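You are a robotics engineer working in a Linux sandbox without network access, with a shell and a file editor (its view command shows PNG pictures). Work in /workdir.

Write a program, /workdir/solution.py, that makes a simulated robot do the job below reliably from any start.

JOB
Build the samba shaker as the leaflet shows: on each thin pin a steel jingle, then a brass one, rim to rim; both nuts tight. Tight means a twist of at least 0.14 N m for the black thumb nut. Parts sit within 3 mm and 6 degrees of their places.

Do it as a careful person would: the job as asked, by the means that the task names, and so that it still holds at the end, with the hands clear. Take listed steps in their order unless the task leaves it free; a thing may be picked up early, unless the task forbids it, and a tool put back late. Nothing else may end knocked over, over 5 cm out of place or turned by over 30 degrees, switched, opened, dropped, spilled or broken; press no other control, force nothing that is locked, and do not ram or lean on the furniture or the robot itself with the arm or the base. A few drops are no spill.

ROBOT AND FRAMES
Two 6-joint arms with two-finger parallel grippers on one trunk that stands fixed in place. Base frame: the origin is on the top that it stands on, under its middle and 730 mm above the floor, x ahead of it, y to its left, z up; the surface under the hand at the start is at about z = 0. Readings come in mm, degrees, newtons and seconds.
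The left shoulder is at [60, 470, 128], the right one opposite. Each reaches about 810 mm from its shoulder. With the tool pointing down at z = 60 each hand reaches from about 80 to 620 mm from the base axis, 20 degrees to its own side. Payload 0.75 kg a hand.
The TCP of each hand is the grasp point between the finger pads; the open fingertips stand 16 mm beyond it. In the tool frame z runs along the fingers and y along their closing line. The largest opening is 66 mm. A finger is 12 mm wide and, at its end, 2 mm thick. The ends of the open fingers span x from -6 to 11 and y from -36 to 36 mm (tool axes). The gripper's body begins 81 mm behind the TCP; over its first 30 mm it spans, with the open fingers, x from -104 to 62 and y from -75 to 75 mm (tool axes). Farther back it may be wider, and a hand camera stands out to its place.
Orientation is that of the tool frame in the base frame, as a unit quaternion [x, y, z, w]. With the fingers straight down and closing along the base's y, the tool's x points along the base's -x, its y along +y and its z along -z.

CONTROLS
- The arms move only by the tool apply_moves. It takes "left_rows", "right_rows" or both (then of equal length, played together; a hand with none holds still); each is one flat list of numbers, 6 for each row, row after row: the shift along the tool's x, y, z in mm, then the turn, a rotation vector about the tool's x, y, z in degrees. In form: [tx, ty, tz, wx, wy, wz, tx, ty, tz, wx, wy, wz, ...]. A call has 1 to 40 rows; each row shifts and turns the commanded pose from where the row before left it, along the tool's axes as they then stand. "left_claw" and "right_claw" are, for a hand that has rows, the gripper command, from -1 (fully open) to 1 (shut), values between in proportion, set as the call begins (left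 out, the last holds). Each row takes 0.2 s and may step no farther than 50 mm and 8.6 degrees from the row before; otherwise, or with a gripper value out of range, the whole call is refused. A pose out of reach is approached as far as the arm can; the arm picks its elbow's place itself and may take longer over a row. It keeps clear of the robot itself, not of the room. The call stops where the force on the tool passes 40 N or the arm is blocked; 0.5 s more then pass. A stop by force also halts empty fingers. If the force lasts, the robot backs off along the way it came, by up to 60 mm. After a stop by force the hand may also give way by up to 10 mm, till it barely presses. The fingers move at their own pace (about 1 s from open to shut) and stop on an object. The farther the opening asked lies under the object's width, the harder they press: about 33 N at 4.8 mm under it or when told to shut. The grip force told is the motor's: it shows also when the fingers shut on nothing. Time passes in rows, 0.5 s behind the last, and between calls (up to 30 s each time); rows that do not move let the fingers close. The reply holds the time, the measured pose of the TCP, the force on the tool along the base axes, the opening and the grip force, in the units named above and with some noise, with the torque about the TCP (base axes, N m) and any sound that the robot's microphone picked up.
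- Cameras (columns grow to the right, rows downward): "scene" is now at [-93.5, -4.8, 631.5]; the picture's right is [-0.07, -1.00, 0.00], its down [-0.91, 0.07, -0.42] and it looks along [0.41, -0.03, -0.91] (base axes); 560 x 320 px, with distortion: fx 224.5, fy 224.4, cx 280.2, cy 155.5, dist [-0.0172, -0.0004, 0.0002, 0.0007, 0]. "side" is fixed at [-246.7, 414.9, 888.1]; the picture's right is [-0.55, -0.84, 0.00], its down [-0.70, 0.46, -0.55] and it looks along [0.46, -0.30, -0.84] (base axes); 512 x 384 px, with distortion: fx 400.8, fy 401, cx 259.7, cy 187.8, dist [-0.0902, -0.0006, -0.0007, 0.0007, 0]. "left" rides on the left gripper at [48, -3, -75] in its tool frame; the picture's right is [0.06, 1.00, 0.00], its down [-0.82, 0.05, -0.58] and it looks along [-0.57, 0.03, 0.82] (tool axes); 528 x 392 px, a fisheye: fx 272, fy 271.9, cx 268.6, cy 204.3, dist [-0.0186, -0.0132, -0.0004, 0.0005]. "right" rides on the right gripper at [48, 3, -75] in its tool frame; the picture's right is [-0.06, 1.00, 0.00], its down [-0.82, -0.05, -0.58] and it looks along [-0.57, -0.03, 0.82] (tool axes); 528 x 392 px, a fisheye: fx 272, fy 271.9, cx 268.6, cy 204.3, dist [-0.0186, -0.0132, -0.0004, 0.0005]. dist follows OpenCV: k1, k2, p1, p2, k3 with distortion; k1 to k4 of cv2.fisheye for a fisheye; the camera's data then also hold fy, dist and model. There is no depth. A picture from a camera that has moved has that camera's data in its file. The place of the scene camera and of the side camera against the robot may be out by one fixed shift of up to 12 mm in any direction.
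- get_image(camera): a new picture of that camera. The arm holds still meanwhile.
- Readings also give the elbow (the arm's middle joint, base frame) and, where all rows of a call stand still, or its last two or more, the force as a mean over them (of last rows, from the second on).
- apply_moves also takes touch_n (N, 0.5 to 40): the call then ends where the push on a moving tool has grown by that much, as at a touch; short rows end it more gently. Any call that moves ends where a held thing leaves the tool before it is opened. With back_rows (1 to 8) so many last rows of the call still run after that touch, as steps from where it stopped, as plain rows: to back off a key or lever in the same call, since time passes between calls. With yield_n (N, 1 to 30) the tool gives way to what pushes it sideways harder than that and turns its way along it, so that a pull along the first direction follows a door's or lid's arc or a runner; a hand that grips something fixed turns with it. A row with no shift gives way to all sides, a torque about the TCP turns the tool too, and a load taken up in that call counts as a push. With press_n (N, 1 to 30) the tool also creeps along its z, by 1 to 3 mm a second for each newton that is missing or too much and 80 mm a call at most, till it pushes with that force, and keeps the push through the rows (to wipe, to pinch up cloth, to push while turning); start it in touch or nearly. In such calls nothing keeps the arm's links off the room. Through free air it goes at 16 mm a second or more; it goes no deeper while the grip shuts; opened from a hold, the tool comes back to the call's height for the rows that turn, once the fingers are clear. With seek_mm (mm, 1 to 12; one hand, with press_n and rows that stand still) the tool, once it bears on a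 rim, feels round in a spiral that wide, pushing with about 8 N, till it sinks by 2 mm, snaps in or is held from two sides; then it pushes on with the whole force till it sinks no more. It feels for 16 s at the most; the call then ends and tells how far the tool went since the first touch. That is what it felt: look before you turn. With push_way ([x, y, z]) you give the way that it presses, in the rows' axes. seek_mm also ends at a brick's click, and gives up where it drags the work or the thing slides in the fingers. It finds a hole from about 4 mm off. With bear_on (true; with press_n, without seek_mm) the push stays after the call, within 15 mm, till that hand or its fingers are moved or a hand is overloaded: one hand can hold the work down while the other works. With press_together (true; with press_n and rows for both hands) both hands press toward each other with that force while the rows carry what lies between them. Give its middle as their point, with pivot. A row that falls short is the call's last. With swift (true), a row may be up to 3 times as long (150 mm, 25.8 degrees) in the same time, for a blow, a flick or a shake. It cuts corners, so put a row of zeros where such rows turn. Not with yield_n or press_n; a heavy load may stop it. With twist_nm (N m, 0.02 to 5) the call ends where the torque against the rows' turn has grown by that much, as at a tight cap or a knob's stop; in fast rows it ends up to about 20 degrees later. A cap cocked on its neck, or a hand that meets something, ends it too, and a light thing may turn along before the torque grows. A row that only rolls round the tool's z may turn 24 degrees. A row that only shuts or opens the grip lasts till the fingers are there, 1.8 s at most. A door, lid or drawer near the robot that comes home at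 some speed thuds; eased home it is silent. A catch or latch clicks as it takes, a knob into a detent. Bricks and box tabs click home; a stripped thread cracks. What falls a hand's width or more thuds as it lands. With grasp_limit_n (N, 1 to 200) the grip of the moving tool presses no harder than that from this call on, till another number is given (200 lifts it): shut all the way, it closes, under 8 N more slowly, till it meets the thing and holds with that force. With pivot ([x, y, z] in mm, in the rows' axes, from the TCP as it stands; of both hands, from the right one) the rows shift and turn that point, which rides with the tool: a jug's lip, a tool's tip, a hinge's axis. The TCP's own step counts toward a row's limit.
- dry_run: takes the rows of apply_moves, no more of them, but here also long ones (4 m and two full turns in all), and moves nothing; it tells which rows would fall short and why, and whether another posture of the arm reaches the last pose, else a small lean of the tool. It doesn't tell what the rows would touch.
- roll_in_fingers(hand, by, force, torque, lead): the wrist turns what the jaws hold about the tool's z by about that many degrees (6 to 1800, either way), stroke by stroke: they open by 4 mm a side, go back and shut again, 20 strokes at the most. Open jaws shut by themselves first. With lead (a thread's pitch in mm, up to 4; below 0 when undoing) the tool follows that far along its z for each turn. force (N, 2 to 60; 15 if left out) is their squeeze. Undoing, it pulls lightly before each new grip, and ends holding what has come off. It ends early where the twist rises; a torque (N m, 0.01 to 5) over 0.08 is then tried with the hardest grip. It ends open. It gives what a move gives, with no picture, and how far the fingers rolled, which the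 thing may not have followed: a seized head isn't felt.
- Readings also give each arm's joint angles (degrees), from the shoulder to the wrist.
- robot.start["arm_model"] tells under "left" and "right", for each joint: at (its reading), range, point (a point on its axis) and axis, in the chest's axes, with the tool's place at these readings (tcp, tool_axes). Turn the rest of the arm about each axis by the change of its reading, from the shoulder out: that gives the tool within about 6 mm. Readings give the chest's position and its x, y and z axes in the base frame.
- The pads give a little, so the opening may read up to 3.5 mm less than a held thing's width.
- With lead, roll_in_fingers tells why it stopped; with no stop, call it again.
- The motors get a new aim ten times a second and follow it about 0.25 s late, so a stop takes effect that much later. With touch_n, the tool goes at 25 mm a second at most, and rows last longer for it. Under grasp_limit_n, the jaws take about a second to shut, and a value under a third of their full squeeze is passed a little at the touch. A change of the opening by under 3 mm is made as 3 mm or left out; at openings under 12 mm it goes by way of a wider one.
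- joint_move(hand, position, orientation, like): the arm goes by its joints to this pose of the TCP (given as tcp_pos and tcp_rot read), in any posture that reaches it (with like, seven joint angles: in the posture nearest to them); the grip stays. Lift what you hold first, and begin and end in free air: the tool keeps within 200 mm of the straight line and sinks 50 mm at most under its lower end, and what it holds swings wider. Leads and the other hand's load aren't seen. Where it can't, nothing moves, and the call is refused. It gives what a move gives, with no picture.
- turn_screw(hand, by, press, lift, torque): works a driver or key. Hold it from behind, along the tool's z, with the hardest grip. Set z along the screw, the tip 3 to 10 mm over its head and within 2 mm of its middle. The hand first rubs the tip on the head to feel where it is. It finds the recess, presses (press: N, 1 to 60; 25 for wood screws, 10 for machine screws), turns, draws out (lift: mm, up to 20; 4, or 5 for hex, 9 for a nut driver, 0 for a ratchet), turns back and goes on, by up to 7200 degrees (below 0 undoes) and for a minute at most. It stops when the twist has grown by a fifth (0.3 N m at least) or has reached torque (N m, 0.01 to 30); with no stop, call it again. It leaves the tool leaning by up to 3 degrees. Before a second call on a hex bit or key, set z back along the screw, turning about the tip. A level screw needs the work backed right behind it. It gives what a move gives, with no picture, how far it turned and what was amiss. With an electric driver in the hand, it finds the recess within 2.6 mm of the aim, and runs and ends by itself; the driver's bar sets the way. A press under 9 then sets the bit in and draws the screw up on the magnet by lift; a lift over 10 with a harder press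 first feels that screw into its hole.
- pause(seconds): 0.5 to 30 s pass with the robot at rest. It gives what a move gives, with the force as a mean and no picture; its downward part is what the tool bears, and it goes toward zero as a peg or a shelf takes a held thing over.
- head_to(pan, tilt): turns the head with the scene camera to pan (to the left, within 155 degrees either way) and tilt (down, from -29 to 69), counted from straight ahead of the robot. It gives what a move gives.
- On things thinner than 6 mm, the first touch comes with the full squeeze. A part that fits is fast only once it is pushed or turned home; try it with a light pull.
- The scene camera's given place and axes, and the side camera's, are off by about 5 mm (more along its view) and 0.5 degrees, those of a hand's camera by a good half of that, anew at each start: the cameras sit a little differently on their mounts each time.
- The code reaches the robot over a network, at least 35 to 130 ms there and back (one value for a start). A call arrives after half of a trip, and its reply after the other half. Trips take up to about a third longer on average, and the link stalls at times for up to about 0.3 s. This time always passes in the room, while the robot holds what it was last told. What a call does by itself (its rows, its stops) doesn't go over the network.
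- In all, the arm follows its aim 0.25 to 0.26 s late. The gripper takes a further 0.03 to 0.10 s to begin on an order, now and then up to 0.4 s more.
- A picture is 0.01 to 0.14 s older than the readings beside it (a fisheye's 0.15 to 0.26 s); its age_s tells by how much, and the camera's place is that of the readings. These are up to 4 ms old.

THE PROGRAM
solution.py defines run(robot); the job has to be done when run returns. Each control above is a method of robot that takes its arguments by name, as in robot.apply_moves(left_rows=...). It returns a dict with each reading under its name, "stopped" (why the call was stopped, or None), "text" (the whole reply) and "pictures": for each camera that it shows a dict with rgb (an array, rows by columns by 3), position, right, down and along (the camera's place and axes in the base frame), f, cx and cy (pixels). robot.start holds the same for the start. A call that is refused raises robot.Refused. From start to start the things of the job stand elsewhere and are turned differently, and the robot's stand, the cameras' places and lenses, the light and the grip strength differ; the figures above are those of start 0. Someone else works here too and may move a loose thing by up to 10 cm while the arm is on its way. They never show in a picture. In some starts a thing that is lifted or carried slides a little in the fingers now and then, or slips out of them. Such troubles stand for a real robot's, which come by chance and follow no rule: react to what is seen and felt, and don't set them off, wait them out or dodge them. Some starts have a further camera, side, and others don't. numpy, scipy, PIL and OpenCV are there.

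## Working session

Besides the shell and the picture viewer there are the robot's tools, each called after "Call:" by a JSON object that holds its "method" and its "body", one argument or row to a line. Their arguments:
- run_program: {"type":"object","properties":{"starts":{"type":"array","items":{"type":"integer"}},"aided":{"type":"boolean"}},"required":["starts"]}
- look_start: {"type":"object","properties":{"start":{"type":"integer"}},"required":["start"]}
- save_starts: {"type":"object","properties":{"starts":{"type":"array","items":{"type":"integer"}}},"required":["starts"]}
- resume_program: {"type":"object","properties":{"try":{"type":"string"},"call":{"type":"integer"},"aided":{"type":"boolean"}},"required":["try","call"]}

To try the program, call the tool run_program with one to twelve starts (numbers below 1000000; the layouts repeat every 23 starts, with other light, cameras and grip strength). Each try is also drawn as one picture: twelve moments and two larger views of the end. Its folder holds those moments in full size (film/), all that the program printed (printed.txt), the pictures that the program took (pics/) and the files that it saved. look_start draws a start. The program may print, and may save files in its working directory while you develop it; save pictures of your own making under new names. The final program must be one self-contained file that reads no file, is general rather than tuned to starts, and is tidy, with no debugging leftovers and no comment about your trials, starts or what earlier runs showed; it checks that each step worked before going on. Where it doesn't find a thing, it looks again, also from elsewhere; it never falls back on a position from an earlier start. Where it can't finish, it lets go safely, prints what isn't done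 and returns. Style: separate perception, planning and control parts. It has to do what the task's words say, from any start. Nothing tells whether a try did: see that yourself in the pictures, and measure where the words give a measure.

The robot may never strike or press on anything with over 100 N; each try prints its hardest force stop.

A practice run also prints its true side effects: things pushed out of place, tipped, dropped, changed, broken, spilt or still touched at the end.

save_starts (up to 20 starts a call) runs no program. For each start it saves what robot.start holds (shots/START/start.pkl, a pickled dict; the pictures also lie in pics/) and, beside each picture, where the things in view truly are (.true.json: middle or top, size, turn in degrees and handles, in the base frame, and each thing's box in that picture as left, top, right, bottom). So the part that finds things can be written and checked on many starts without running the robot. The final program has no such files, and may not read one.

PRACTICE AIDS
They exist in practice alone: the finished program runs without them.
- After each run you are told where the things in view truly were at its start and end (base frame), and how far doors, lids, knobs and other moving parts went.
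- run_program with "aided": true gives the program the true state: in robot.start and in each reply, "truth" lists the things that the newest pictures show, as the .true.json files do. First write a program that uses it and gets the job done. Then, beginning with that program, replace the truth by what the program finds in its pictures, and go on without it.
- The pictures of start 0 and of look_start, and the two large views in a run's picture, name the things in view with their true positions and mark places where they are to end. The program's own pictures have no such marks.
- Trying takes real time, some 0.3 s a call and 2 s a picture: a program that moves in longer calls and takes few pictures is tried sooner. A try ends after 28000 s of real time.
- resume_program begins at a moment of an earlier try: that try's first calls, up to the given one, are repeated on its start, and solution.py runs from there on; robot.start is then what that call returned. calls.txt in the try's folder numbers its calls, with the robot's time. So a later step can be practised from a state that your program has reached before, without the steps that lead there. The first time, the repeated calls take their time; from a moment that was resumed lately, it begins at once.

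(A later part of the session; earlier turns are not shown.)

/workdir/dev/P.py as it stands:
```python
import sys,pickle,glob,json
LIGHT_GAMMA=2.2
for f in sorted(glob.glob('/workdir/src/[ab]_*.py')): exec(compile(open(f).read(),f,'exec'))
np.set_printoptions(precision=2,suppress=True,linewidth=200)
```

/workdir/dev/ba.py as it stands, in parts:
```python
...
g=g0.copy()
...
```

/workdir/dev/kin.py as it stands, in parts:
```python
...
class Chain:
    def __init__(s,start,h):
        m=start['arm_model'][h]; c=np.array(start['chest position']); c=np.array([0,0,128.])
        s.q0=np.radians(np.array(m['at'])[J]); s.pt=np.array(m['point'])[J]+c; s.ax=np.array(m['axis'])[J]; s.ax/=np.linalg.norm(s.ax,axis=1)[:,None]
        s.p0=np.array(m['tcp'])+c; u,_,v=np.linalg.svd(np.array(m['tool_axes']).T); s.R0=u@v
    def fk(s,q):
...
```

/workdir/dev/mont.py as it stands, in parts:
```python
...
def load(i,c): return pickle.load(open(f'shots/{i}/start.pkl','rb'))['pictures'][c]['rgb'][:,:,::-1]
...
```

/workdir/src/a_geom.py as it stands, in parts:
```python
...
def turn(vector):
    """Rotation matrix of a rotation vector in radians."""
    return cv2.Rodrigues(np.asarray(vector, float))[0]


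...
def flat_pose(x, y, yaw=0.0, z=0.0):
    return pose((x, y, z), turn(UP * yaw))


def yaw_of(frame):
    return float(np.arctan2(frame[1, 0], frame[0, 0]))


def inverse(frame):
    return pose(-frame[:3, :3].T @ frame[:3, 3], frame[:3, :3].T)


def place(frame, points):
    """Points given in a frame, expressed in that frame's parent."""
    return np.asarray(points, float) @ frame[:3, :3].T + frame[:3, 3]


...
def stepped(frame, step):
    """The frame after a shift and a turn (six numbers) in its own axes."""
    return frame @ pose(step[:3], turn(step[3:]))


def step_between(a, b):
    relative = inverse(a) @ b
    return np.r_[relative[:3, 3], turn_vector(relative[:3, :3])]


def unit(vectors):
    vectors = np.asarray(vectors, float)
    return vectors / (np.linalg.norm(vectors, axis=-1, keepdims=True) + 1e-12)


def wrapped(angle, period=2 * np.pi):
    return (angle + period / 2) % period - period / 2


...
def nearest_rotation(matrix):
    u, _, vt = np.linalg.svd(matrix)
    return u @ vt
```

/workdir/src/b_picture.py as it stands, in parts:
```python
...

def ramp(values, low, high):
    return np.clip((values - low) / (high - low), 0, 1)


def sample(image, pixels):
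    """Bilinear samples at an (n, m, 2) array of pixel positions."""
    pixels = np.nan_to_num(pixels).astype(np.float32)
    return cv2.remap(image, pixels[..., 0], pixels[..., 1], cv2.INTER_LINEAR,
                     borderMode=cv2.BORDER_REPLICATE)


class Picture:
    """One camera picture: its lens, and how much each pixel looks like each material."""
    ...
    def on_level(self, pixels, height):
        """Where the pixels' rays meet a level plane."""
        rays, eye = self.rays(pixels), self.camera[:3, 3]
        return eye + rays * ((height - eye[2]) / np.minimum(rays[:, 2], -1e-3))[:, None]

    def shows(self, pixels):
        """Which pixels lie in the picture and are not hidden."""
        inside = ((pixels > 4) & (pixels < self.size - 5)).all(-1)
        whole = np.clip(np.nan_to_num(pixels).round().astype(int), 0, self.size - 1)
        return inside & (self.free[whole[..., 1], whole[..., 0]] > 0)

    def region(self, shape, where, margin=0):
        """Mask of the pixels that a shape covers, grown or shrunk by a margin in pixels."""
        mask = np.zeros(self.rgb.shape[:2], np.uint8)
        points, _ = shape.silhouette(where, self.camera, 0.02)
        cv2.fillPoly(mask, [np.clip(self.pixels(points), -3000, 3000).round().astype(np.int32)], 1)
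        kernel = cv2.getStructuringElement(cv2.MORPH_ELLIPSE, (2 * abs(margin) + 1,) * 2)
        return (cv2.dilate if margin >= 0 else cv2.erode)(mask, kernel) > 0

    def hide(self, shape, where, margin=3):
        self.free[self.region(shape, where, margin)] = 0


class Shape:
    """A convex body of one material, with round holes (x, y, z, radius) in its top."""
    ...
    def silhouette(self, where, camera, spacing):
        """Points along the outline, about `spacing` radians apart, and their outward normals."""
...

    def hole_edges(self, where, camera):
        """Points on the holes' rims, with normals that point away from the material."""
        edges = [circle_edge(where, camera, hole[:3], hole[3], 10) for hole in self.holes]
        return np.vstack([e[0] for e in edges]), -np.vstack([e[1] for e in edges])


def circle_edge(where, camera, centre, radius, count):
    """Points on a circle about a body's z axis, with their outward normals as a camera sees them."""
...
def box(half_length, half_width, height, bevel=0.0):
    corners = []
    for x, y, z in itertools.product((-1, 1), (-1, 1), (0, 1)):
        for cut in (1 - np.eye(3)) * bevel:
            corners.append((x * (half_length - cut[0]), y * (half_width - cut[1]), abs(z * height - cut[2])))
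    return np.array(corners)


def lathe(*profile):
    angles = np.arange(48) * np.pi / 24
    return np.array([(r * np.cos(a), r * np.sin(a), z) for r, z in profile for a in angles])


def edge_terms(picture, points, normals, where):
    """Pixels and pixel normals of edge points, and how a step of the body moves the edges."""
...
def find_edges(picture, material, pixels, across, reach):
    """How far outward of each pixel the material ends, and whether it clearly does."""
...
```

View /workdir/view/lead.png

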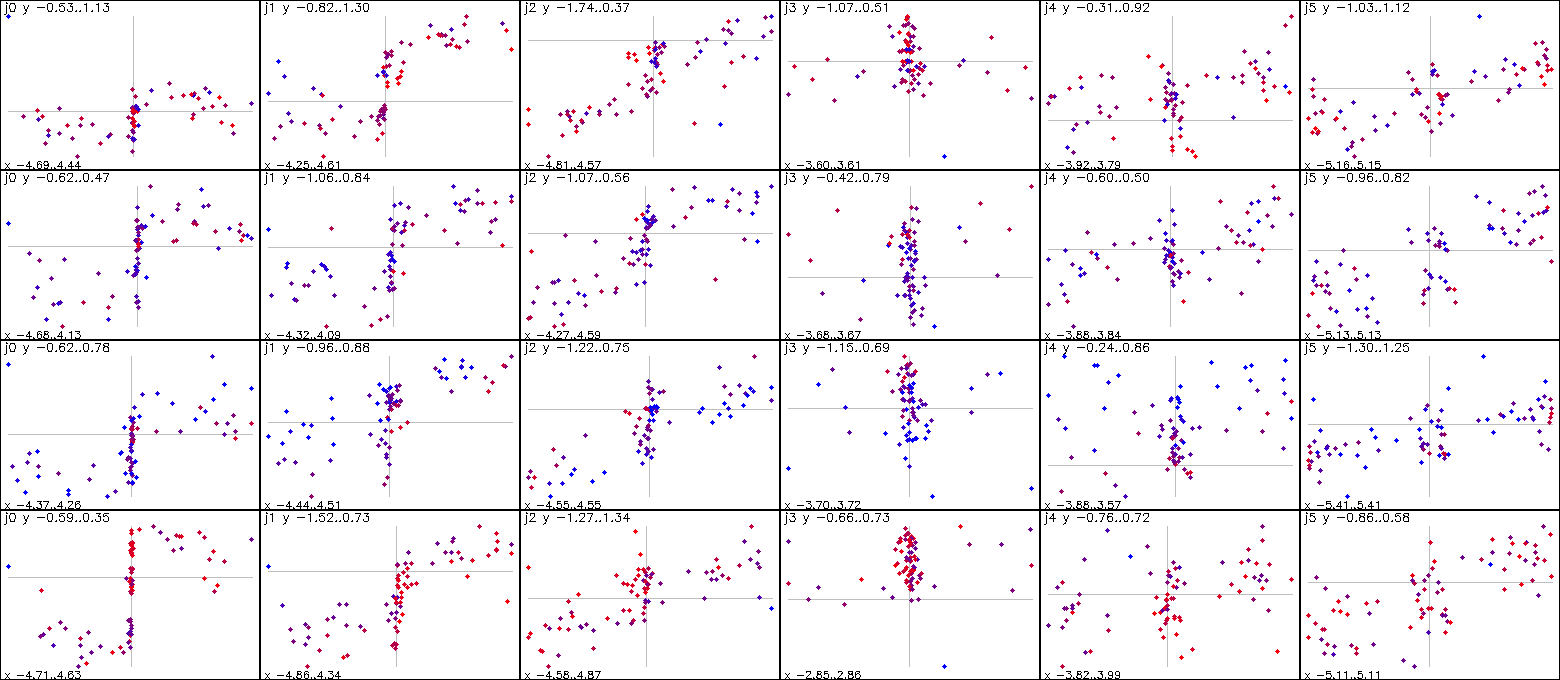

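```bash
cd /workdir; sed -n 1,60p dev/ba.py | cut -c1-220; python3 -c "
import pickle
for r in('runs/005_start1','runs/005_start10'):
    g,names,*_=pickle.load(open(r+'/ba.pkl','rb')); print(dict(zip(names,g.round(2))) if not isinstance(g,dict) else g)
"
```

```text
import sys,pickle; sys.path.insert(0,'dev')
from v0 import *
np.set_printoptions(precision=2,suppress=True,linewidth=200)
L=pickle.load(open(sys.argv[1] if len(sys.argv)>1 else 'runs/004_start0/log.pkl','rb'))
ents=[e for e in L if e['kind']=='pic']
G=dict(bar_a=155,bar_b=18,bar_h=12,bar_r=1,rail_b=18,rail_r=.5,h0=140,h1=95,h2=35,rb=3.7,rs=2.8,board_h=12,board_a=68,board_r=1,sp_r=8,f=0,cx=0,cy=0,k1=0,
  fx=161,fy=28,fa=-89,rx=286,ry=45,ra=-86,b1x=294.75,b1y=308,b1a=-82,b2x=272,b2y=-251,b2a=-89,s1x=97,s1y=279,s2x=340,s2y=80,s3x=294,s3y=-365)
names=list(G); g0=np.array([G[k] for k in names],float)
sig=np.array([ {'f':1,'cx':1,'cy':1,'k1':.005}.get(k,0.4 if names.index(k)>18 else 3) for k in names])
def edges(g,cam):
    G=dict(zip(names,g)); out=[]
    def add(mat,T,fn,tag):
        eye=place(inverse(T),cam[:3,3]); p,n=fn(eye); out.append((mat,place(T,p),n@T[:3,:3].T,tag))
    add('green',flat_pose(G['fx'],G['fy'],np.radians(G['fa'])),lambda e:box_edges(G['bar_a'],G['bar_b'],0,G['bar_h'],G['bar_r'],e),'bar')
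    T=flat_pose(G['rx'],G['ry'],np.radians(G['ra']))
    add('yellow',T,lambda e:box_edges(155,G['rail_b'],0,10,G['rail_r'],e),'rail')
    for x,r in((0,'rb'),(G['h0'],'rb'),(-G['h0'],'rb'),(G['h1'],'rs'),(-G['h1'],'rs'),(G['h2'],'rs'),(-G['h2'],'rs')):
        add('yellow',T,lambda e:circle_edges([x,0,10],G[r],e,8,-1),'hole')
    for b in('b1','b2'): add('wood',flat_pose(G[b+'x'],G[b+'y'],np.radians(G[b+'a'])),lambda e:box_edges(G['board_a'],G['board_a'],0,G['board_h'],G['board_r'],e),'board')
    for b in('s1','s2','s3'): add('red',flat_pose(G[b+'x'],G[b+'y']),lambda e:cyl_edges(G['sp_r'],0,30,e),'sp')
    return out
pics=[Picture(e['r']['pictures'][e['c']]) for e in ents]; cams=[p.read.copy() for p in pics]
for p in pics: p.f0=p.f.copy();p.c0=p.c.copy();p.k0=p.k.copy()
def setk(p,g):
    i=names.index('f'); p.f=p.f0+g[i]; p.c=p.c0+g[i+1:i+3]; p.k=p.k0+[g[i+3],0,0,0]
def lin(p,cam,g,reach,shared):
    setk(p,g); E=edges(g,cam); ci=inverse(cam)
    P=np.vstack([e[1] for e in E]);N=np.vstack([e[2] for e in E]); mats=np.concatenate([[e[0]]*len(e[1]) for e in E]); tags=np.concatenate([[e[3]]*len(e[1]) for e in E])
    Pc=place(ci,P); px=p.project(Pc); 
    Tn=np.cross(N,P-cam[:3,3]); t=unit(p.project(place(ci,P+0.05*unit(Tn)))-px); n=np.c_[-t[:,1],t[:,0]]; n*=np.sign((n*(p.project(place(ci,P+.05*N))-px)).sum(1))[:,None]
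    vis=(px>0).all(1)&(px<[p.w,p.h]).all(1)&(Pc[:,2]>0); d=np.zeros(len(P)); ok=vis.copy()
    for m in set(mats[vis]):
        i=vis&(mats==m); d[i],o,dk=find(p,m,px[i],n[i],reach); ok[i]=o&((dk<0.5)|(tags[i]=='hole')|((tags[i]=='bar')&(abs(abs(place(inverse(flat_pose(g[19],g[20],np.radians(g[21]))),P[i])[:,0])-g[0])<1)))
    if reach>4: ok&=tags!='hole'
    Jc=np.stack([((p.project(place(inverse(stepped(cam,np.eye(6)[k]*1e-4)),P))-px)*n).sum(1)/1e-4 for k in range(6)],1)
    Jg=np.zeros((len(P),len(g)))
    if shared:
        for k in range(len(g)):
            g1=g.copy();g1[k]+=1e-4; setk(p,g1); P1=np.vstack([e[1] for e in edges(g1,cam)])
            if len(P1)==len(P): Jg[:,k]=((p.project(place(ci,P1))-px)*n).sum(1)/1e-4
        setk(p,g)
    return Jc[ok],Jg[ok],d[ok],px,n,ok,vis,tags[ok]
g=g0.copy()
for i,p in enumerate(pics):
    for reach in(35,30,25,20,15,10,10,6,6,4,4):
        Jc,_,d,*_=lin(p,cams[i],g,reach,False); x=np.zeros(6); W=np.diag(1/np.r_[[10]*3,[.06]*3]**2); e=step_between(cams[i],p.read)
        for _ in range(6):
            w=1/(1+((d-Jc@x)/(reach/4))**2)/(reach/2)**2; x=np.linalg.solve(Jc.T@(Jc*w[:,None])+W,Jc.T@(w*d)+W@e)
        cams[i]=stepped(cams[i],x)
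for it in range(7):
    n=len(g); H=np.diag(1/sig**2); b=H@(g0-g); S=[]; res=[]
    for i,p in enumerate(pics):
        reach=(12,8,6,4,3,3,3)[it]; Jc,Jg,d,*_=lin(p,cams[i],g,reach,True); w=1/(1+(d/(reach/6))**2); res.append((len(d),np.median(abs(d))))
        A=Jc.T@(Jc*w[:,None])+np.diag(1/np.r_[[50]*3,[.3]*3]**2); B=Jc.T@(Jg*w[:,None]); a=Jc.T@(w*d); Ai=np.linalg.inv(A)
        if it<4 or res[-1][1]<.4: H+=Jg.T@(Jg*w[:,None])-B.T@Ai@B; b+=Jg.T@(w*d)-B.T@Ai@a
        S.append((Ai,B,a))
    x=np.linalg.solve(H,b); g+=x
    for i,(Ai,B,a) in enumerate(S): cams[i]=stepped(cams[i],Ai@(a-B@x))
print({k:round(float(v),2) for k,v in zip(names,g)}); print(np.sqrt(np.diag(np.linalg.inv(H)))[:19],g[18])
for i,p in enumerate(pics):
{'bar_a': np.float64(154.32), 'bar_b': np.float64(17.9), 'bar_h': np.float64(12.4), 'bar_r': np.float64(2.56), 'rail_a': np.float64(154.71), 'rail_b': np.float64(17.72), 'rail_r': np.float64(0.27), 'rb': np.float64(3.05), 'rs': np.float64(2.76), 'board_h': np.float64(9.64), 'board_a': np.float64(67.8), 'board_r': np.float64(1.35), 'sp_r': np.float64(7.32), 'f': np.float64(0.15), 'cx': np.float64(0.73), 'cy': np.float64(-0.48), 'k1': np.float64(-0.0), 'fx': np.float64(309.18), 'fy': np.float64(-30.37), 'fa': np.float64(-90.02), 'rx': np.float64(444.02), 'ry': np.float64(-102.11), 'ra': np.float64(-67.0), 'b1x': np.float64(455.95), 'b1y': np.float64(162.78), 'b1a': np.float64(-84.11), 'b2x': np.float64(413.99), 'b2y': np.float64(-381.38), 'b2a': np.float64(-90.68), 's1x': np.float64(123.85), 's1y': np.float64(122.19), 's2x': np.float64(223.99), 's2y': np.float64(-107.15), 's3x': np.float64(221.52), 's3y': np.float64(-505.96)}
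{'bar_a': np.float64(154.7), 'bar_b': np.float64(17.96), 'bar_h': np.float64(13.04), 'bar_r': np.float64(3.0), 'rail_a': np.float64(154.83), 'rail_b': np.float64(17.72), 'rail_r': np.float64(-0.18), 'rb': np.float64(3.25), 'rs': np.float64(2.18), 'board_h': np.float64(9.96), 'board_a': np.float64(68.17), 'board_r': np.float64(1.95), 'sp_r': np.float64(7.21), 'f': np.float64(0.59), 'cx': np.float64(-0.05), 'cy': np.float64(-0.63), 'k1': np.float64(-0.0), 'fx': np.float64(221.98), 'fy': np.float64(99.34), 'fa': np.float64(94.6), 'rx': np.float64(339.51), 'ry': np.float64(-129.08), 'ra': np.float64(-91.7), 'b1x': np.float64(364.83), 'b1y': np.float64(231.96), 'b1a': np.float64(-88.96), 'b2x': np.float64(483.99), 'b2y': np.float64(-306.25), 'b2a': np.float64(-83.65), 's1x': np.float64(356.79), 's1y': np.float64(66.71), 's2x': np.float64(104.45), 's2y': np.float64(-105.38), 's3x': np.float64(296.94), 's3y': np.float64(-351.05)}
```

```bash
cd /workdir; python3 - <<'E'
s=open('src/b_picture.py').read()
s=s.replace('''

def ramp(values''','''
LIGHT_GAMMA = 2.2


def ramp(values''',1)
s=s.replace('''    def hole_edges(self, where, camera):
        """Points on the holes' rims, with normals that point away from the material."""
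        edges = [circle_edge(where, camera, hole[:3], hole[3], 10) for hole in self.holes]
        return np.vstack([e[0] for e in edges]), -np.vstack([e[1] for e in edges])
''','''    def edges(self, where, camera, spacing, with_holes):
        """Points on the outline and the holes' rims, with normals that point away from the material."""
        points, normals = self.silhouette(where, camera, spacing)
        for hole in self.holes if with_holes else ():
            rim, outward = circle_edge(where, camera, hole[:3], hole[3], 12)
            points, normals = np.vstack([points, rim]), np.vstack([normals, -outward])
        return points, normals
''')
s+='''

class Fit:
    """The pose at which bodies fixed to each other best match their edges in a picture."""

    def __init__(self, picture, shapes, guess, spread, reach):
        self.pose, prior = guess, np.linalg.inv(spread)
        while True:
            slopes, offsets, count = self._measure(picture, shapes, reach)
            pull, step = prior @ step_between(self.pose, guess), np.zeros(6)
            trust = min(1, 30 / max(len(offsets), 1)) / (reach / 6) ** 2
            for softness in (1, 0.5, 0.25, 0.2, 0.2):
                weights = trust / (1 + ((offsets - slopes @ step) / (softness * reach)) ** 2) ** 2
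                self.information = slopes.T @ (slopes * weights[:, None])
                self.gradient = slopes.T @ (weights * offsets)
                step = np.linalg.solve(self.information + prior, self.gradient + pull)
            self.pose = stepped(self.pose, step)
            self.gradient = self.gradient - self.information @ step
            if reach < 2.7:
                break
            reach = max(reach * 0.65, 3.0) if reach > 3 else reach - 0.2
        self.matched = int((abs(offsets - slopes @ step) < 1.2).sum())
        self.support = self.matched / max(count, 1)

    def _measure(self, picture, shapes, reach):
        slopes, offsets, count = [np.zeros((0, 6))], [np.zeros(0)], 0
        for shape in shapes:
            points, normals = shape.edges(self.pose, picture.camera, 3 / picture.focal[0], reach < 5)
            pixels, across, terms = edge_terms(picture, points, normals, self.pose)
            shown = picture.shows(pixels + 2 * across) & picture.shows(pixels - 2 * across)
            if shown.any():
                pixels, across, terms = pixels[shown], across[shown], terms[shown]
                found_at, found = find_edges(picture, shape.material, pixels, across, reach)
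                found &= picture.shows(pixels + (found_at[:, None] + 2) * across)
                slopes.append(terms[found])
                offsets.append(found_at[found])
                count += len(pixels)
        self.shown = count
        return np.vstack(slopes), np.concatenate(offsets), count
'''
open('src/b_picture.py','w').write(s)
E
cat > src/c_things.py <<'E'


# ======================================================================================
# PERCEPTION: what the things look like, and the estimate of where everything is
# ======================================================================================

THIN_PINS = (-95.0, -40.0, 40.0, 95.0)
STUDS = (-135.0, 135.0)
PIN_TOP, STUD_TOP, BAR_TOP = 50.0, 63.0, 12.0
PEGS = [(x, y) for x in (-39.0, 39.0) for y in (-39.0, 39.0)]
FINGERTIP = 16.2


class Kind:
    """A sort of thing: its shape, its size, and the turn after which it looks the same."""

    def __init__(self, name, shape, size, period=0.0, extras=()):
        self.name, self.shape, self.period = name, shape, period
        self.length, self.width, self.height = size
        self.extras = list(extras)


def pin_shape(x, radius, top):
    return Shape(lathe((radius, BAR_TOP), (radius, top)) + (x, 0, 0), "grey")


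FRAME = Kind("frame", Shape(box(154.8, 18, BAR_TOP, 2.0), "green"), (310, 36, BAR_TOP), np.pi,
             [Shape(box(40, 16, 16) + (x, 0, 0), "black") for x in (-196, 196)]
             + [pin_shape(x, 2, PIN_TOP) for x in THIN_PINS] + [pin_shape(0, 3, PIN_TOP)]
             + [pin_shape(x, 3, STUD_TOP) for x in STUDS])
RAIL = Kind("rail", Shape(box(154.9, 17.8, 10, 0.3), "yellow",
                          [(x, 0, 10, 3.3) for x in (0,) + STUDS] + [(x, 0, 10, 2.7) for x in THIN_PINS]),
            (310, 36, 10), np.pi)
BOARD = Kind("peg board", Shape(box(68, 68, 10, 1.5), "wood"), (136, 136, 10), np.pi / 2)
STEEL = Kind("steel jingle", Shape(lathe((23, 6.9), (23, 7)), "grey"), (46, 46, 7))
BRASS = Kind("brass jingle", Shape(lathe((23, 0), (22, 4), (19, 7)), "yellow"), (46, 46, 7))
SPACER = Kind("spacer", Shape(lathe((8, 0), (8, 30)), "red"), (16, 16, 30))
NUT = Kind("thumb nut", Shape(lathe((11, 9), (11, 19)), "black"), (22, 22, 19))
LEAFLET = Kind("leaflet", Shape([(x, y, z) for x in (-210, 210) for y, z in ((0, 0), (135, 265))], "paper"),
               (420, 193, 265), 2 * np.pi)
PEG_LEVELS = {STEEL: 24.0, BRASS: 19.0}


def finger_shapes(opening, whole):
    """The two fingers in the tool frame: their tips, or the room that they take as a whole."""
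    corners = [(-1.07, -0.22, FINGERTIP), (8.93, -0.22, FINGERTIP), (8.93, 1.56, FINGERTIP),
               (-13.7, 3.18, -20), (15.9, 3.18, -20), (15.9, 18.1, -20)]
    if whole:
        corners += [(-13.7, 18.1, -20), (-30, 6, -60), (22, 10, -60), (22, 50, -45), (-30, 60, -60)]
    corners = np.array(corners) + (0, opening / 2, 0)
    return [Shape(corners * (1, side, 1), "black") for side in (-1, 1)]


class Estimate:
    """Named groups of unknowns with their joint uncertainty (an extended Kalman filter)."""

    def __init__(self):
        self.values, self.covariance, self.slots = np.zeros(0), np.zeros((0, 0)), {}

    def __getitem__(self, key):
        return self.values[self.slots[key]]

    def reset(self, key, values, sigmas):
        if key not in self.slots:
            self.slots[key] = np.arange(len(sigmas)) + len(self.values)
            self.values = np.pad(self.values, (0, len(sigmas)))
            self.covariance = np.pad(self.covariance, (0, len(sigmas)))
        slots = self.slots[key]
        self.values[slots] = values
        self.covariance[slots] = self.covariance[:, slots] = 0
        self.loosen(key, sigmas)

    def loosen(self, key, sigmas):
        self.covariance[self.slots[key], self.slots[key]] += np.square(sigmas)

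    def fade(self, key, kept, sigmas):
        """Forgets part of what is known about unknowns that wander round zero."""
        slots = self.slots[key]
        self.values[slots] *= kept
        self.covariance[slots] *= kept
        self.covariance[:, slots] *= kept
        self.loosen(key, np.sqrt(1 - kept ** 2) * np.asarray(sigmas))

    def _slopes(self, predict, keys):
        base, slopes = predict(), np.zeros((6, len(self.values)))
        for slot in np.concatenate([self.slots[key] for key in keys]):
            self.values[slot] += 1e-5
            slopes[:, slot] = step_between(base, predict()) / 1e-5
            self.values[slot] -= 1e-5
        return slopes

    def spread(self, predict, keys):
        """Covariance of a pose that is predicted from the unknowns."""
        slopes = self._slopes(predict, keys)
        return slopes @ self.covariance @ slopes.T

    def fuse(self, predict, keys, seen, information, gradient, floor):
        """Takes in that a predicted pose was measured; floor is the least error of that measure."""
        damping = np.eye(6) - information @ np.linalg.inv(information + np.linalg.inv(floor))
        information, gradient = damping @ information, damping @ gradient
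        before = self.values.copy()
        for _ in range(2):
            slopes = self._slopes(predict, keys)
            miss = step_between(seen, predict()) + slopes @ (before - self.values)
            cross = self.covariance @ slopes.T
            gain = cross @ np.linalg.inv(np.eye(6) + information @ slopes @ cross)
            self.values = before + gain @ (gradient - information @ miss)
        self.covariance = self.covariance - gain @ information @ cross.T
        self.covariance = (self.covariance + self.covariance.T) / 2


class Thing:
    """A thing that stands upright on the table or on another thing."""

    def __init__(self, estimate, kind):
        self.estimate, self.kind = estimate, kind
        self.parent, self.level, self.known = None, 0.0, False

    def put(self, x, y, yaw=0.0, level=0.0, parent=None, sigma=30.0):
        self.parent, self.level, self.known = parent, level, True
        self.estimate.reset(self, (x, y, yaw), (sigma, sigma, sigma / 150 if self.kind.period else 0))

    @property
    def keys(self):
        return [self] + (self.parent.keys if self.parent else [])

    @property
    def pose(self):
        own = flat_pose(*self.estimate[self], z=self.level)
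        return self.parent.pose @ own if self.parent else own

    @property
    def top(self):
        return self.pose[2, 3] + self.kind.height


class Chain:
    """The kinematics of one arm, as its readings have them and as they truly are."""

    JOINTS = [0, 1, 3, 4, 5, 6]
    WRIST = 200.0
    DRIFT = np.r_[0.45, 0.45, 0.45, np.radians([0.1, 0.1, 0.1])]

    def __init__(self, estimate, start, side):
        model, chest = start["arm_model"][side], np.array(start["chest position"]) * UP
        self.estimate = estimate
        self.rest = np.radians(model["at"])[self.JOINTS]
        self.points = np.array(model["point"])[self.JOINTS] + chest
        self.axes = unit(np.array(model["axis"])[self.JOINTS])
        self.tool = pose(model["tcp"] + chest, nearest_rotation(np.array(model["tool_axes"]).T))
        self.shoulder = self.points[1]
        self.keys = [(side, name) for name in ("offsets", "sag", "stand", "drift")]
        sigmas = (np.radians([0.6, 1.5, 1.5, 2.2, 2.2, 4]), np.radians([0.7, 0.7, 0.7, 0.7]),
                  np.r_[3, 3, 3, np.radians([0.5, 0.5, 0])], self.DRIFT)
        for key, sigma in zip(self.keys, sigmas):
            estimate.reset(key, 0, sigma)
        self._seen_at, self._loads = self.rest, (None, None)

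    def forward(self, joints):
        frame = np.eye(4)
        for axis, point, angle in zip(self.axes, self.points, joints - self.rest):
            rotation = turn(axis * angle)
            frame = frame @ pose(point - rotation @ point, rotation)
        return frame @ self.tool

    def jacobian(self, joints):
        """The step of the tool, in its own axes, for a turn of each joint."""
        base = self.forward(joints)
        return np.array([step_between(base, self.forward(joints + 1e-5 * e)) for e in np.eye(6)]).T / 1e-5

    def solve(self, goal, joints, forward=None):
        """Joint angles near the given ones that put the tool at a goal."""
        for _ in range(30):
            miss = step_between((forward or self.forward)(joints), goal)
            change = np.linalg.lstsq(self.jacobian(joints), miss, rcond=None)[0]
            joints = joints + change / max(1, abs(change).max() / 0.3)
            if abs(change).max() < 2e-4:
                break
        return joints

    def true_tool(self, joints):
        offsets, sag, stand, drift = (self.estimate[key] for key in self.keys)
        bent = joints + offsets + np.r_[0, sag, 0] * self._load(joints)
        foot = pose(self.shoulder * (1, 1, 0))
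        return stepped(stepped(foot, stand) @ inverse(foot) @ self.forward(bent), drift)

    def _load(self, joints):
        """How heavily the hand's weight bears on each joint."""
        if self._loads[0] is not joints:
            heights = [place(self.forward(joints + 1e-5 * e), (0, 0, -110))[2] for e in np.eye(7, 6)]
            self._loads = joints, (heights[6] - np.array(heights[:6])) / 1e-5 / 500
        return self._loads[1]

    def arrive(self, joints):
        """Notes that the arm is looked at in a new posture, where its small errors differ."""
        way = np.linalg.norm((joints - self._seen_at) * (1, 1, 1, 1, 1, 0.3))
        self.estimate.fade(self.keys[3], np.exp(-0.05 - way / 0.8), self.DRIFT)
        self._seen_at = joints
E
python3 - <<'E'
s=open('/workdir/dev/P.py').read().replace("LIGHT_GAMMA=2.2\n","").replace("[ab]_*.py","[a-z]_*.py")
open('/workdir/dev/P.py','w').write(s)
E
cat > dev/t1.py <<'E'
exec(open('dev/P.py').read())
ims=[]
for i in (3,5,8):
    L=pickle.load(open(f'runs/007_start{i}/log.pkl','rb')); d=[e for e in L if e.get('c')=='scene'][0]['r']['pictures']['scene']; p=Picture(d); m=p.materials
    a=np.dstack([m['grey'],m['green']+m['yellow'],m['red']+m['yellow']])+m['wood'][...,None]*[.2,.4,.6]+m['table'][...,None]*.3+m['black'][...,None]*[.5,0,.5]
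    ims.append((np.clip(a,0,1)*255).astype(np.uint8))
cv2.imwrite('view/t1.png',np.hstack(ims))
E
python3 dev/t1.py
```

```text
(no output)
```

View /workdir/view/t1.png

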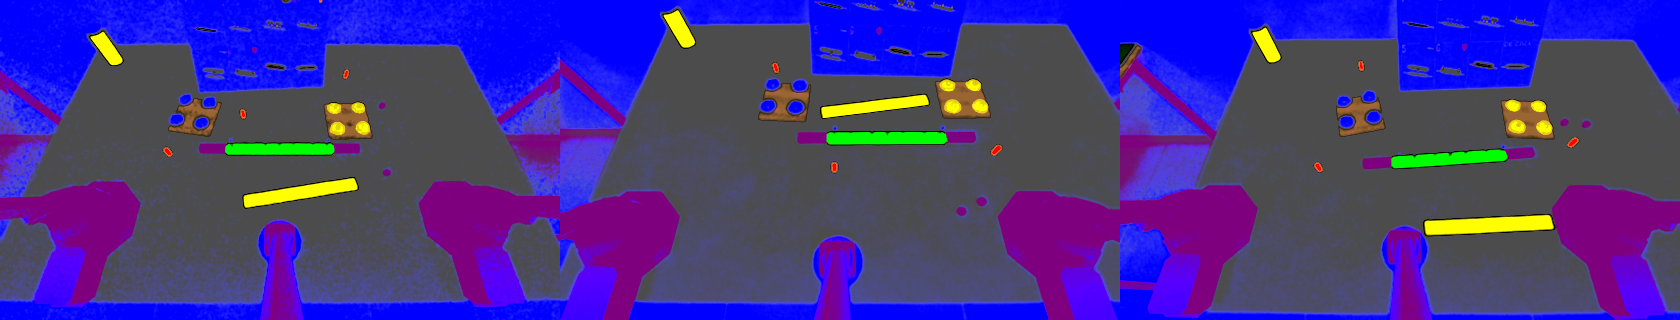

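```bash
cd /workdir; python3 - <<'E'
s=open('src/c_things.py').read()
s=s.replace('''for y, z in ((0, 0), (135, 265))], "paper"),''','''for y, z in ((0, 0), (135, 265))], "grey"),''')
a=s.index('def finger_shapes'); b=s.index('class Estimate')
s=s[:a]+'''def finger_shapes(opening, whole):
    """The two fingers in the tool frame: their tips, or the room that they take as a whole."""
    corners = [(-1.07, -0.22, FINGERTIP), (8.93, -0.22, FINGERTIP), (8.93, 1.56, FINGERTIP),
               (-8.81, 1.86, -6), (13.2, 1.86, -6), (13.2, 11.7, -6)]
    if whole:
        corners += [(-28, 7, -62), (24, 7, -62), (24, 45, -50), (-28, 60, -62)]
    corners = np.array(corners) + (0, opening / 2, 0)
    return [Shape(corners * (1, side, 1), "black") for side in (-1, 1)]


'''+s[b:]
open('src/c_things.py','w').write(s)
E
cat > src/d_world.py <<'E'


class View:
    """A picture, the camera's pose as the estimate has it, and what rides in front of the camera."""

    def __init__(self, picture, camera, keys, riders=()):
        self.picture, self.camera, self.keys, self.riders = picture, camera, keys, riders

    def aim(self, covers=()):
        """Brings the picture up to date with the estimate and hides what may cover a thing."""
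        picture = self.picture
        picture.camera, picture.free = self.camera(), picture.lit.copy()
        for shape, where in self.riders:
            picture.hide(shape, picture.camera @ where)
        for thing, shapes in covers:
            where = thing.pose
            for shape in shapes:
                picture.hide(shape, where, 2)
        return picture


class World:
    """The things of the job, and how pictures tell where they are."""

    FIXED_CAMERA = np.r_[8, 8, 9, np.radians([0.5, 0.5, 0.5])]

    def __init__(self):
        self.estimate = Estimate()
        self.leaflet, self.frame, self.rail = (Thing(self.estimate, k) for k in (LEAFLET, FRAME, RAIL))
        self.boards = [Thing(self.estimate, BOARD) for _ in range(2)]
        counts = {STEEL: 4, BRASS: 4, SPACER: 3, NUT: 2}
        self.parts = [self.rail] + [Thing(self.estimate, k) for k, n in counts.items() for _ in range(n)]
        self.everything = [self.leaflet, self.frame] + self.boards + self.parts

    @property
    def things(self):
        return [t for t in self.everything if t.known and (t.parent is None or t.parent.known)]

    def fixed_view(self, name, data):
        picture = Picture(data)
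        if name not in self.estimate.slots:
            self.estimate.reset(name, 0, self.FIXED_CAMERA)
        return View(picture, lambda: stepped(picture.told, self.estimate[name]), [name])

    def _covers(self, thing):
        others = [t for t in self.things if t is not thing and t is not self.leaflet]
        top = thing.top if thing.known else thing.kind.height
        covers = [(t, [t.kind.shape]) for t in others if t.top > top + 1 and t.pose[2, 3] < top + 60]
        if self.frame.known and thing.parent is not self.frame:
            covers.append((self.frame, self.frame.kind.extras[2:]))
        return covers

    def measure(self, view, thing):
        """Fits a thing where it is expected: True if it is there, False if not, None if unseen."""
        def predict():
            return inverse(view.camera()) @ thing.pose

        keys, picture = view.keys + thing.keys, view.aim()
        if not picture.shows(picture.pixels(thing.kind.shape.silhouette(thing.pose, picture.camera, 0.05)[0])).any():
            return None
        picture = view.aim(self._covers(thing))
        distance = np.linalg.norm(predict()[:3, 3])
        floor = np.diag(np.r_[[0.12 + distance / 1200] * 3, [0.002 if thing.kind.period else 0.05] * 3] ** 2)
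        spread = self.estimate.spread(predict, keys) + floor
        doubt = np.sqrt(np.trace(spread[:3, :3]) + spread[5, 5] * (thing.kind.length / 2) ** 2)
        size = picture.focal[0] * max(thing.kind.width, 30) / distance
        reach = np.clip(2.5 * doubt * picture.focal[0] / distance + 3, 5, max(size, 5))
        fit = Fit(picture, [thing.kind.shape], thing.pose, 4 * spread, reach)
        if fit.shown < (40 if thing.kind.period else 12):
            return None
        self.last_fit = fit
        if fit.support < 0.55 or picture.coverage(thing.kind.shape, fit.pose) < 0.45:
            return False
        seen = inverse(picture.camera) @ fit.pose
        surprise = step_between(predict(), seen)
        if surprise @ np.linalg.solve(spread, surprise) > 20:
            self.estimate.loosen(thing, abs(surprise[[0, 1, 5]]) + np.hypot(*surprise[:2]) * np.array([1, 1, 0]))
        self.estimate.fuse(predict, keys, seen, fit.information, fit.gradient, floor)
        return True

    def refresh(self, view):
        """Measures the large things that a view shows, which also corrects the camera's pose."""
        for thing in [self.frame, self.rail] + self.boards:
            if thing.known:
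                self.measure(view, thing)

    def search(self, view, thing):
        """Looks all over a picture for a thing that stands on the table."""
        before = thing.pose if thing in self.estimate.slots else None
        thing.known = False
        for x, y, yaw in self._blobs(view, thing):
            if before is not None and thing.kind.period:
                yaw = yaw_of(before) + wrapped(yaw - yaw_of(before), thing.kind.period)
            thing.put(x, y, yaw)
            if self.measure(view, thing):
                return True
            thing.known = False
        return False

    def _blobs(self, view, thing):
        """Places of patches that have a kind's colour and size and belong to no known thing."""
        kind = thing.kind
        alike = [(t, [s for s in [t.kind.shape] + t.kind.extras
                      if s.material == kind.shape.material or t is self.leaflet]) for t in self.things]
        picture = view.aim(alike)
        mask = ((picture.materials[kind.shape.material] > 0.5) & (picture.free > 0)).astype(np.uint8)
        outlines = [c[:, 0] for c in cv2.findContours(mask, cv2.RETR_EXTERNAL, cv2.CHAIN_APPROX_NONE)[0]]
        outlines = [c for c in outlines if len(c) > 7 and on_table(picture.on_level(c, kind.height / 2)).all()]
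        if kind is FRAME and outlines:
            outlines.append(np.vstack(outlines))
        found = []
        for outline in outlines:
            spots = picture.on_level(outline, kind.height / 2)[:, :2].astype(np.float32)
            (x, y), (length, width), angle = cv2.minAreaRect(spots)
            yaw = np.radians(angle + 90 * (width > length)) * bool(kind.period)
            expected = picture.region(kind.shape, flat_pose(x, y, yaw)).sum()
            ratio = (cv2.contourArea(cv2.convexHull(outline)) + len(outline) / 2) / max(expected, 1)
            if 0.4 < ratio < 1.8 and (not kind.period or 0.7 < max(length, width) / kind.length < 1.3):
                found.append((abs(np.log(ratio)), x, y, yaw))
        return [entry[1:] for entry in sorted(found)]

    def find_leaflet(self, view):
        picture = view.aim()
        across = np.linspace(-200, 200, 15)
        inside = [(x, 6, 12) for x in across] + [(x, z / 2, z) for x in (-198, 198) for z in (25, 50, 75)]
        outside = [(x, -12, 0) for x in across] + [(x, z / 2, z) for x in (-222, 222) for z in (0, 10, 20)]
        places = np.mgrid[300:800:8, -330:330:10, 0:1].reshape(3, -1).T
        best = (0.5,)
        for yaw in np.radians(np.arange(-110, -69, 4)):
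            points = place(flat_pose(0, 0, yaw), inside + outside) + places[:, None]
            grey = sample(picture.materials["grey"], picture.pixels(points))
            scores = grey[:, :len(inside)].mean(1) - grey[:, len(inside):].mean(1)
            best = max(best, (scores.max(), *places[scores > scores.max() - 0.02].mean(0)[:2], yaw))
        if len(best) > 1:
            self.leaflet.put(*best[1:])

    def find_jingles(self, view):
        """Notes the jingles that lie on the boards' pegs."""
        picture = view.aim()
        for board in (b for b in self.boards if b.known):
            for (kind, level), peg in itertools.product(PEG_LEVELS.items(), PEGS):
                where = board.pose @ flat_pose(*peg, z=level)
                spare = [t for t in self.parts if t.kind is kind and not t.known and not t.held]
                taken = any(np.linalg.norm(t.pose[:2, 3] - where[:2, 3]) < 20 for t in self.things)
                if spare and not taken and picture.coverage(kind.shape, where) > 0.5:
                    spare[0].put(*peg, level=level, parent=board, sigma=0.7)

    def survey(self, view):
        """Checks the loose things against an overview and looks for those that are missing."""
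        if not self.leaflet.known:
            self.find_leaflet(view)
        loose = [t for t in self.everything[1:] if t.parent is not self.frame and not t.held]
        for large in (True, False):
            group = [t for t in loose if bool(t.kind.period) == large]
            for thing in (t for t in group if t.known):
                thing.known = self.measure(view, thing) is not False
            if not large:
                self.find_jingles(view)
            for thing in (t for t in group if not t.known):
                self.search(view, thing)


def on_table(spots):
    """Which spots lie on the part of the table where things may be."""
    x, y = spots[..., 0], spots[..., 1]
    return (x > -180) & (x < 760) & (abs(y) < 720) & (np.hypot(x, y) > 35) & (np.hypot(x - 60, abs(y) - 470) > 85)
E
python3 - <<'E'
s=open('/workdir/src/b_picture.py').read()
s=s.replace('''    def hide(self, shape, where, margin=3):
''','''    def coverage(self, shape, where):
        """The share of a shape's visible pixels that look like its material."""
        pixels = self.region(shape, where) & (self.free > 0)
        return float(self.materials[shape.material][pixels].mean()) if pixels.any() else 0.0

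    def hide(self, shape, where, margin=3):
''')
open('/workdir/src/b_picture.py','w').write(s)
s=open('/workdir/src/c_things.py').read()
s=s.replace("self.parent, self.level, self.known = None, 0.0, False","self.parent, self.level, self.known, self.held = None, 0.0, False, False")
open('/workdir/src/c_things.py','w').write(s)
E
cat > dev/draw.py <<'E'
def overlay(view,world,scale=2,extra=()):
    p=view.aim(); im=cv2.resize(np.ascontiguousarray(p.rgb[...,::-1]).astype(np.uint8),None,fx=scale,fy=scale,interpolation=cv2.INTER_CUBIC)
    items=[(s,t.pose) for t in world.things for s in [t.kind.shape]+t.kind.extras]+[(s,p.camera@w) for s,w in view.riders]+list(extra)
    for s,w in items:
        pts,_=s.edges(w,p.camera,0.02,True)
        for x,y in (p.pixels(pts)+.5)*scale-.5:
            if abs(x)<4000 and abs(y)<4000: cv2.circle(im,(int(x*16),int(y*16)),12,(255,0,255),-1,cv2.LINE_AA,4)
    return im
def truth_of(i):
    seen={}
    for f in glob.glob(f'/workdir/shots/{i%23}/pics/*.true.json'):
        for t in json.load(open(f))['things']: seen[(t['name'],tuple(t['centre']))]=t
    return list(seen.values())
def errors(world,i):
    T=truth_of(i); out={}
    for t in world.everything[1:]:
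        if not t.known: out.setdefault(t.kind.name,[]).append('MISSING'); continue
        c=[np.array(u['centre'][:2])-t.pose[:2,3] for u in T if t.kind.name in u['name']]
        if c: out.setdefault(t.kind.name,[]).append(round(float(min(np.linalg.norm(c,axis=1))),1))
    return out
E
cat > dev/t2.py <<'E'
exec(open('dev/P.py').read()); exec(open('dev/draw.py').read())
import time
for i in range(12):
    L=pickle.load(open(f'runs/007_start{i}/log.pkl','rb')); d=[e for e in L if e.get('c')=='scene'][0]['r']['pictures']['scene']
    t=time.time(); w=World(); v=w.fixed_view('scene',d); w.survey(v); print(i,round(time.time()-t,1),w.estimate[w.leaflet]*[1,1,57.3],errors(w,i))
    cv2.imwrite(f'view/s{i}.png',overlay(v,w))
E
python3 dev/t2.py
```

```text
0 0.4 [412.   -60.   -90.01] {'frame': [10.1], 'rail': ['MISSING'], 'steel jingle': [12.1, 12.1, 11.0, 11.0], 'brass jingle': [8.4, 8.8, 8.0, 8.4], 'spacer': [10.3, 12.5, 'MISSING'], 'thumb nut': [11.2, 10.6]}
1 0.5 [ 536.   -150.    -90.01] {'frame': [14.3], 'peg board': [541.2, 'MISSING'], 'rail': ['MISSING'], 'steel jingle': [6.9, 11.6, 14.3, 11.7], 'brass jingle': [17.9, 17.4, 17.8, 17.2], 'spacer': [15.3, 11.4, 'MISSING'], 'thumb nut': [19.5, 16.5]}
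2 0.4 [460.   -65.   -94.01] {'frame': [3.0], 'peg board': [566.5, 'MISSING'], 'rail': ['MISSING'], 'steel jingle': [16.1, 17.8, 14.0, 17.8], 'brass jingle': [3.0, 2.4, 3.0, 3.3], 'spacer': [7.3, 3.8, 'MISSING'], 'thumb nut': [0.8, 4.1]}
3 0.4 [508.    60.   -86.01] {'frame': [5.1], 'peg board': [2.4, 476.1], 'rail': ['MISSING'], 'steel jingle': [6.3, 6.7, 6.0, 6.4], 'brass jingle': [2.2, 2.1, 2.3, 1.7], 'spacer': [4.1, 'MISSING', 'MISSING'], 'thumb nut': [3.8, 1.8]}
4 0.5 [560.    20.   -86.01] {'frame': [20.1], 'peg board': ['MISSING', 'MISSING'], 'rail': ['MISSING'], 'steel jingle': [29.4, 31.8, 27.2, 30.0], 'brass jingle': [40.8, 45.3, 46.2, 48.9], 'spacer': ['MISSING', 'MISSING', 'MISSING'], 'thumb nut': [21.5, 20.6]}
5 0.6 [ 524.   -120.    -90.01] {'frame': [15.4], 'peg board': [499.3, 'MISSING'], 'rail': ['MISSING'], 'steel jingle': [3.6, 5.6, 6.2, 6.8], 'brass jingle': [19.2, 19.6, 19.4, 19.8], 'spacer': [15.1, 12.9, 'MISSING'], 'thumb nut': [13.5, 12.4]}
6 0.5 [ 484.   -140.    -86.01] {'frame': [15.6], 'peg board': ['MISSING', 'MISSING'], 'rail': ['MISSING'], 'steel jingle': [1.3, 5.3, 2.5, 3.4], 'brass jingle': [8.4, 10.8, 9.1, 5.6], 'spacer': ['MISSING', 'MISSING', 'MISSING'], 'thumb nut': [12.0, 14.0]}
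7 0.3 [ 496.   -175.    -82.01] {'frame': [12.7], 'peg board': [535.6, 14.8], 'rail': ['MISSING'], 'steel jingle': [15.3, 14.7, 14.8, 14.2], 'brass jingle': [14.1, 13.7, 14.9, 14.5], 'spacer': [10.8, 9.4, 11.0], 'thumb nut': [12.3, 9.2]}
8 0.5 [ 489.33 -203.33  -86.01] {'frame': [13.2], 'peg board': [504.8, 'MISSING'], 'rail': ['MISSING'], 'steel jingle': [12.5, 12.5, 15.1, 14.2], 'brass jingle': [9.5, 9.5, 9.5, 9.5], 'spacer': [7.5, 15.9, 'MISSING'], 'thumb nut': [8.1, 8.2]}
9 0.5 [484.    30.   -94.01] {'frame': [11.9], 'peg board': [594.7, 'MISSING'], 'rail': ['MISSING'], 'steel jingle': [5.6, 7.0, 2.1, 6.0], 'brass jingle': [11.8, 9.9, 12.1, 10.3], 'spacer': [8.9, 10.2, 12.9], 'thumb nut': [865.3, 8.7]}
10 0.5 [540.    10.   -90.01] {'frame': [3.7], 'peg board': [547.3, 'MISSING'], 'rail': ['MISSING'], 'steel jingle': [11.8, 15.0, 10.3, 14.9], 'brass jingle': [5.9, 7.3, 6.8, 7.9], 'spacer': [1.3, 2.2, 'MISSING'], 'thumb nut': [3.6, 7.3]}
11 0.5 [564.    20.   -86.01] {'frame': [11.7], 'peg board': [11.8, 'MISSING'], 'rail': ['MISSING'], 'steel jingle': [17.4, 13.8, 13.9, 17.7], 'brass jingle': [11.7, 11.5, 12.2, 11.9], 'spacer': [11.6, 10.1, 'MISSING'], 'thumb nut': [10.3, 8.6]}
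```

```bash
cd /workdir; cat > dev/t3.py <<'E'
exec(open('dev/P.py').read()); exec(open('dev/draw.py').read())
m0=World.measure
def m(self,view,thing):
    self.last_fit=None; p0=thing.pose[:2,3].copy(); r=m0(self,view,thing); f=self.last_fit
    print('  ',thing.kind.name,p0,r,(round(f.support,2),f.shown,round(view.picture.coverage(thing.kind.shape,f.pose),2),f.pose[:3,3]) if f else None); return r
World.measure=m
for i in map(int,sys.argv[1:]):
    L=pickle.load(open(f'runs/007_start{i}/log.pkl','rb')); d=[e for e in L if e.get('c')=='scene'][0]['r']['pictures']['scene']
    w=World(); v=w.fixed_view('scene',d); w.survey(v); print(i,errors(w,i))
E
python3 dev/t3.py 4 3
```

```text
   frame [305.52 -64.17] True (1.0, 50, 0.84, array([301.45, -61.42,   3.5 ]))
   peg board [ 485.52 -371.24] None None
   peg board [438.44 191.8 ] False (0.63, 43, 0.44, array([435.64, 190.8 ,   3.58]))
   peg board [ 485.52 -371.24] None None
   peg board [438.44 191.8 ] False (0.63, 43, 0.44, array([435.64, 190.8 ,   3.58]))
   rail [398.71 -64.57] False (0.42, 146, 0.79, array([394.86, -62.75,   5.94]))
   steel jingle [510.77 233.77] True (0.79, 24, 0.77, array([503.73, 234.02,   0.46]))
   steel jingle [499.47 154.44] True (1.0, 24, 0.74, array([491.83, 150.63,   0.69]))
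   steel jingle [433.19 249.38] True (1.0, 24, 0.68, array([428.14, 249.68,   0.48]))
   steel jingle [420.22 167.35] True (0.88, 24, 0.65, array([418.14, 167.56,  -1.7 ]))
   brass jingle [ 451.67 -345.9 ] True (0.88, 24, 0.71, array([ 451.48, -348.58,    1.81]))
   brass jingle [ 527.17 -327.47] True (0.96, 24, 0.63, array([ 534.49, -332.23,    0.14]))
   brass jingle [ 468.99 -422.78] True (0.92, 24, 0.66, array([ 469.4 , -428.49,    1.8 ]))
   brass jingle [ 544.19 -405.31] True (0.96, 24, 0.57, array([ 551.3 , -411.26,   -0.15]))
   thumb nut [ 219.13 -503.7 ] True (1.0, 24, 0.76, array([ 216.43, -499.38,    1.3 ]))
   thumb nut [ 281.11 -385.91] True (1.0, 24, 0.6, array([ 276.92, -382.3 ,    1.14]))
4 {'frame': [20.1], 'peg board': ['MISSING', 'MISSING'], 'rail': ['MISSING'], 'steel jingle': [29.4, 31.8, 27.2, 30.0], 'brass jingle': [40.8, 45.3, 46.2, 48.9], 'spacer': ['MISSING', 'MISSING', 'MISSING'], 'thumb nut': [21.5, 20.6]}
   frame [271.26   1.9 ] True (0.91, 57, 0.84, array([264.01,   2.27,   7.02]))
   peg board [ 372.47 -211.76] True (0.81, 48, 0.59, array([ 369.14, -209.81,    1.69]))
   peg board [388.89 270.61] True (0.69, 48, 0.45, array([382.98, 266.89,   7.59]))
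   rail [130.4  -60.08] False (0.48, 167, 0.83, array([130.57, -58.41,   2.73]))
   spacer [247.56 318.64] True (1.0, 24, 0.48, array([248.21, 319.45,  -0.7 ]))
   thumb nut [ 421.73 -334.01] True (1.0, 24, 0.57, array([ 419.41, -331.1 ,   -0.42]))
   thumb nut [ 186.23 -300.16] True (1.0, 24, 0.59, array([ 184.18, -297.55,    0.71]))
3 {'frame': [5.1], 'peg board': [2.4, 476.1], 'rail': ['MISSING'], 'steel jingle': [6.3, 6.7, 6.0, 6.4], 'brass jingle': [2.2, 2.1, 2.3, 1.7], 'spacer': [4.1, 'MISSING', 'MISSING'], 'thumb nut': [3.8, 1.8]}
```

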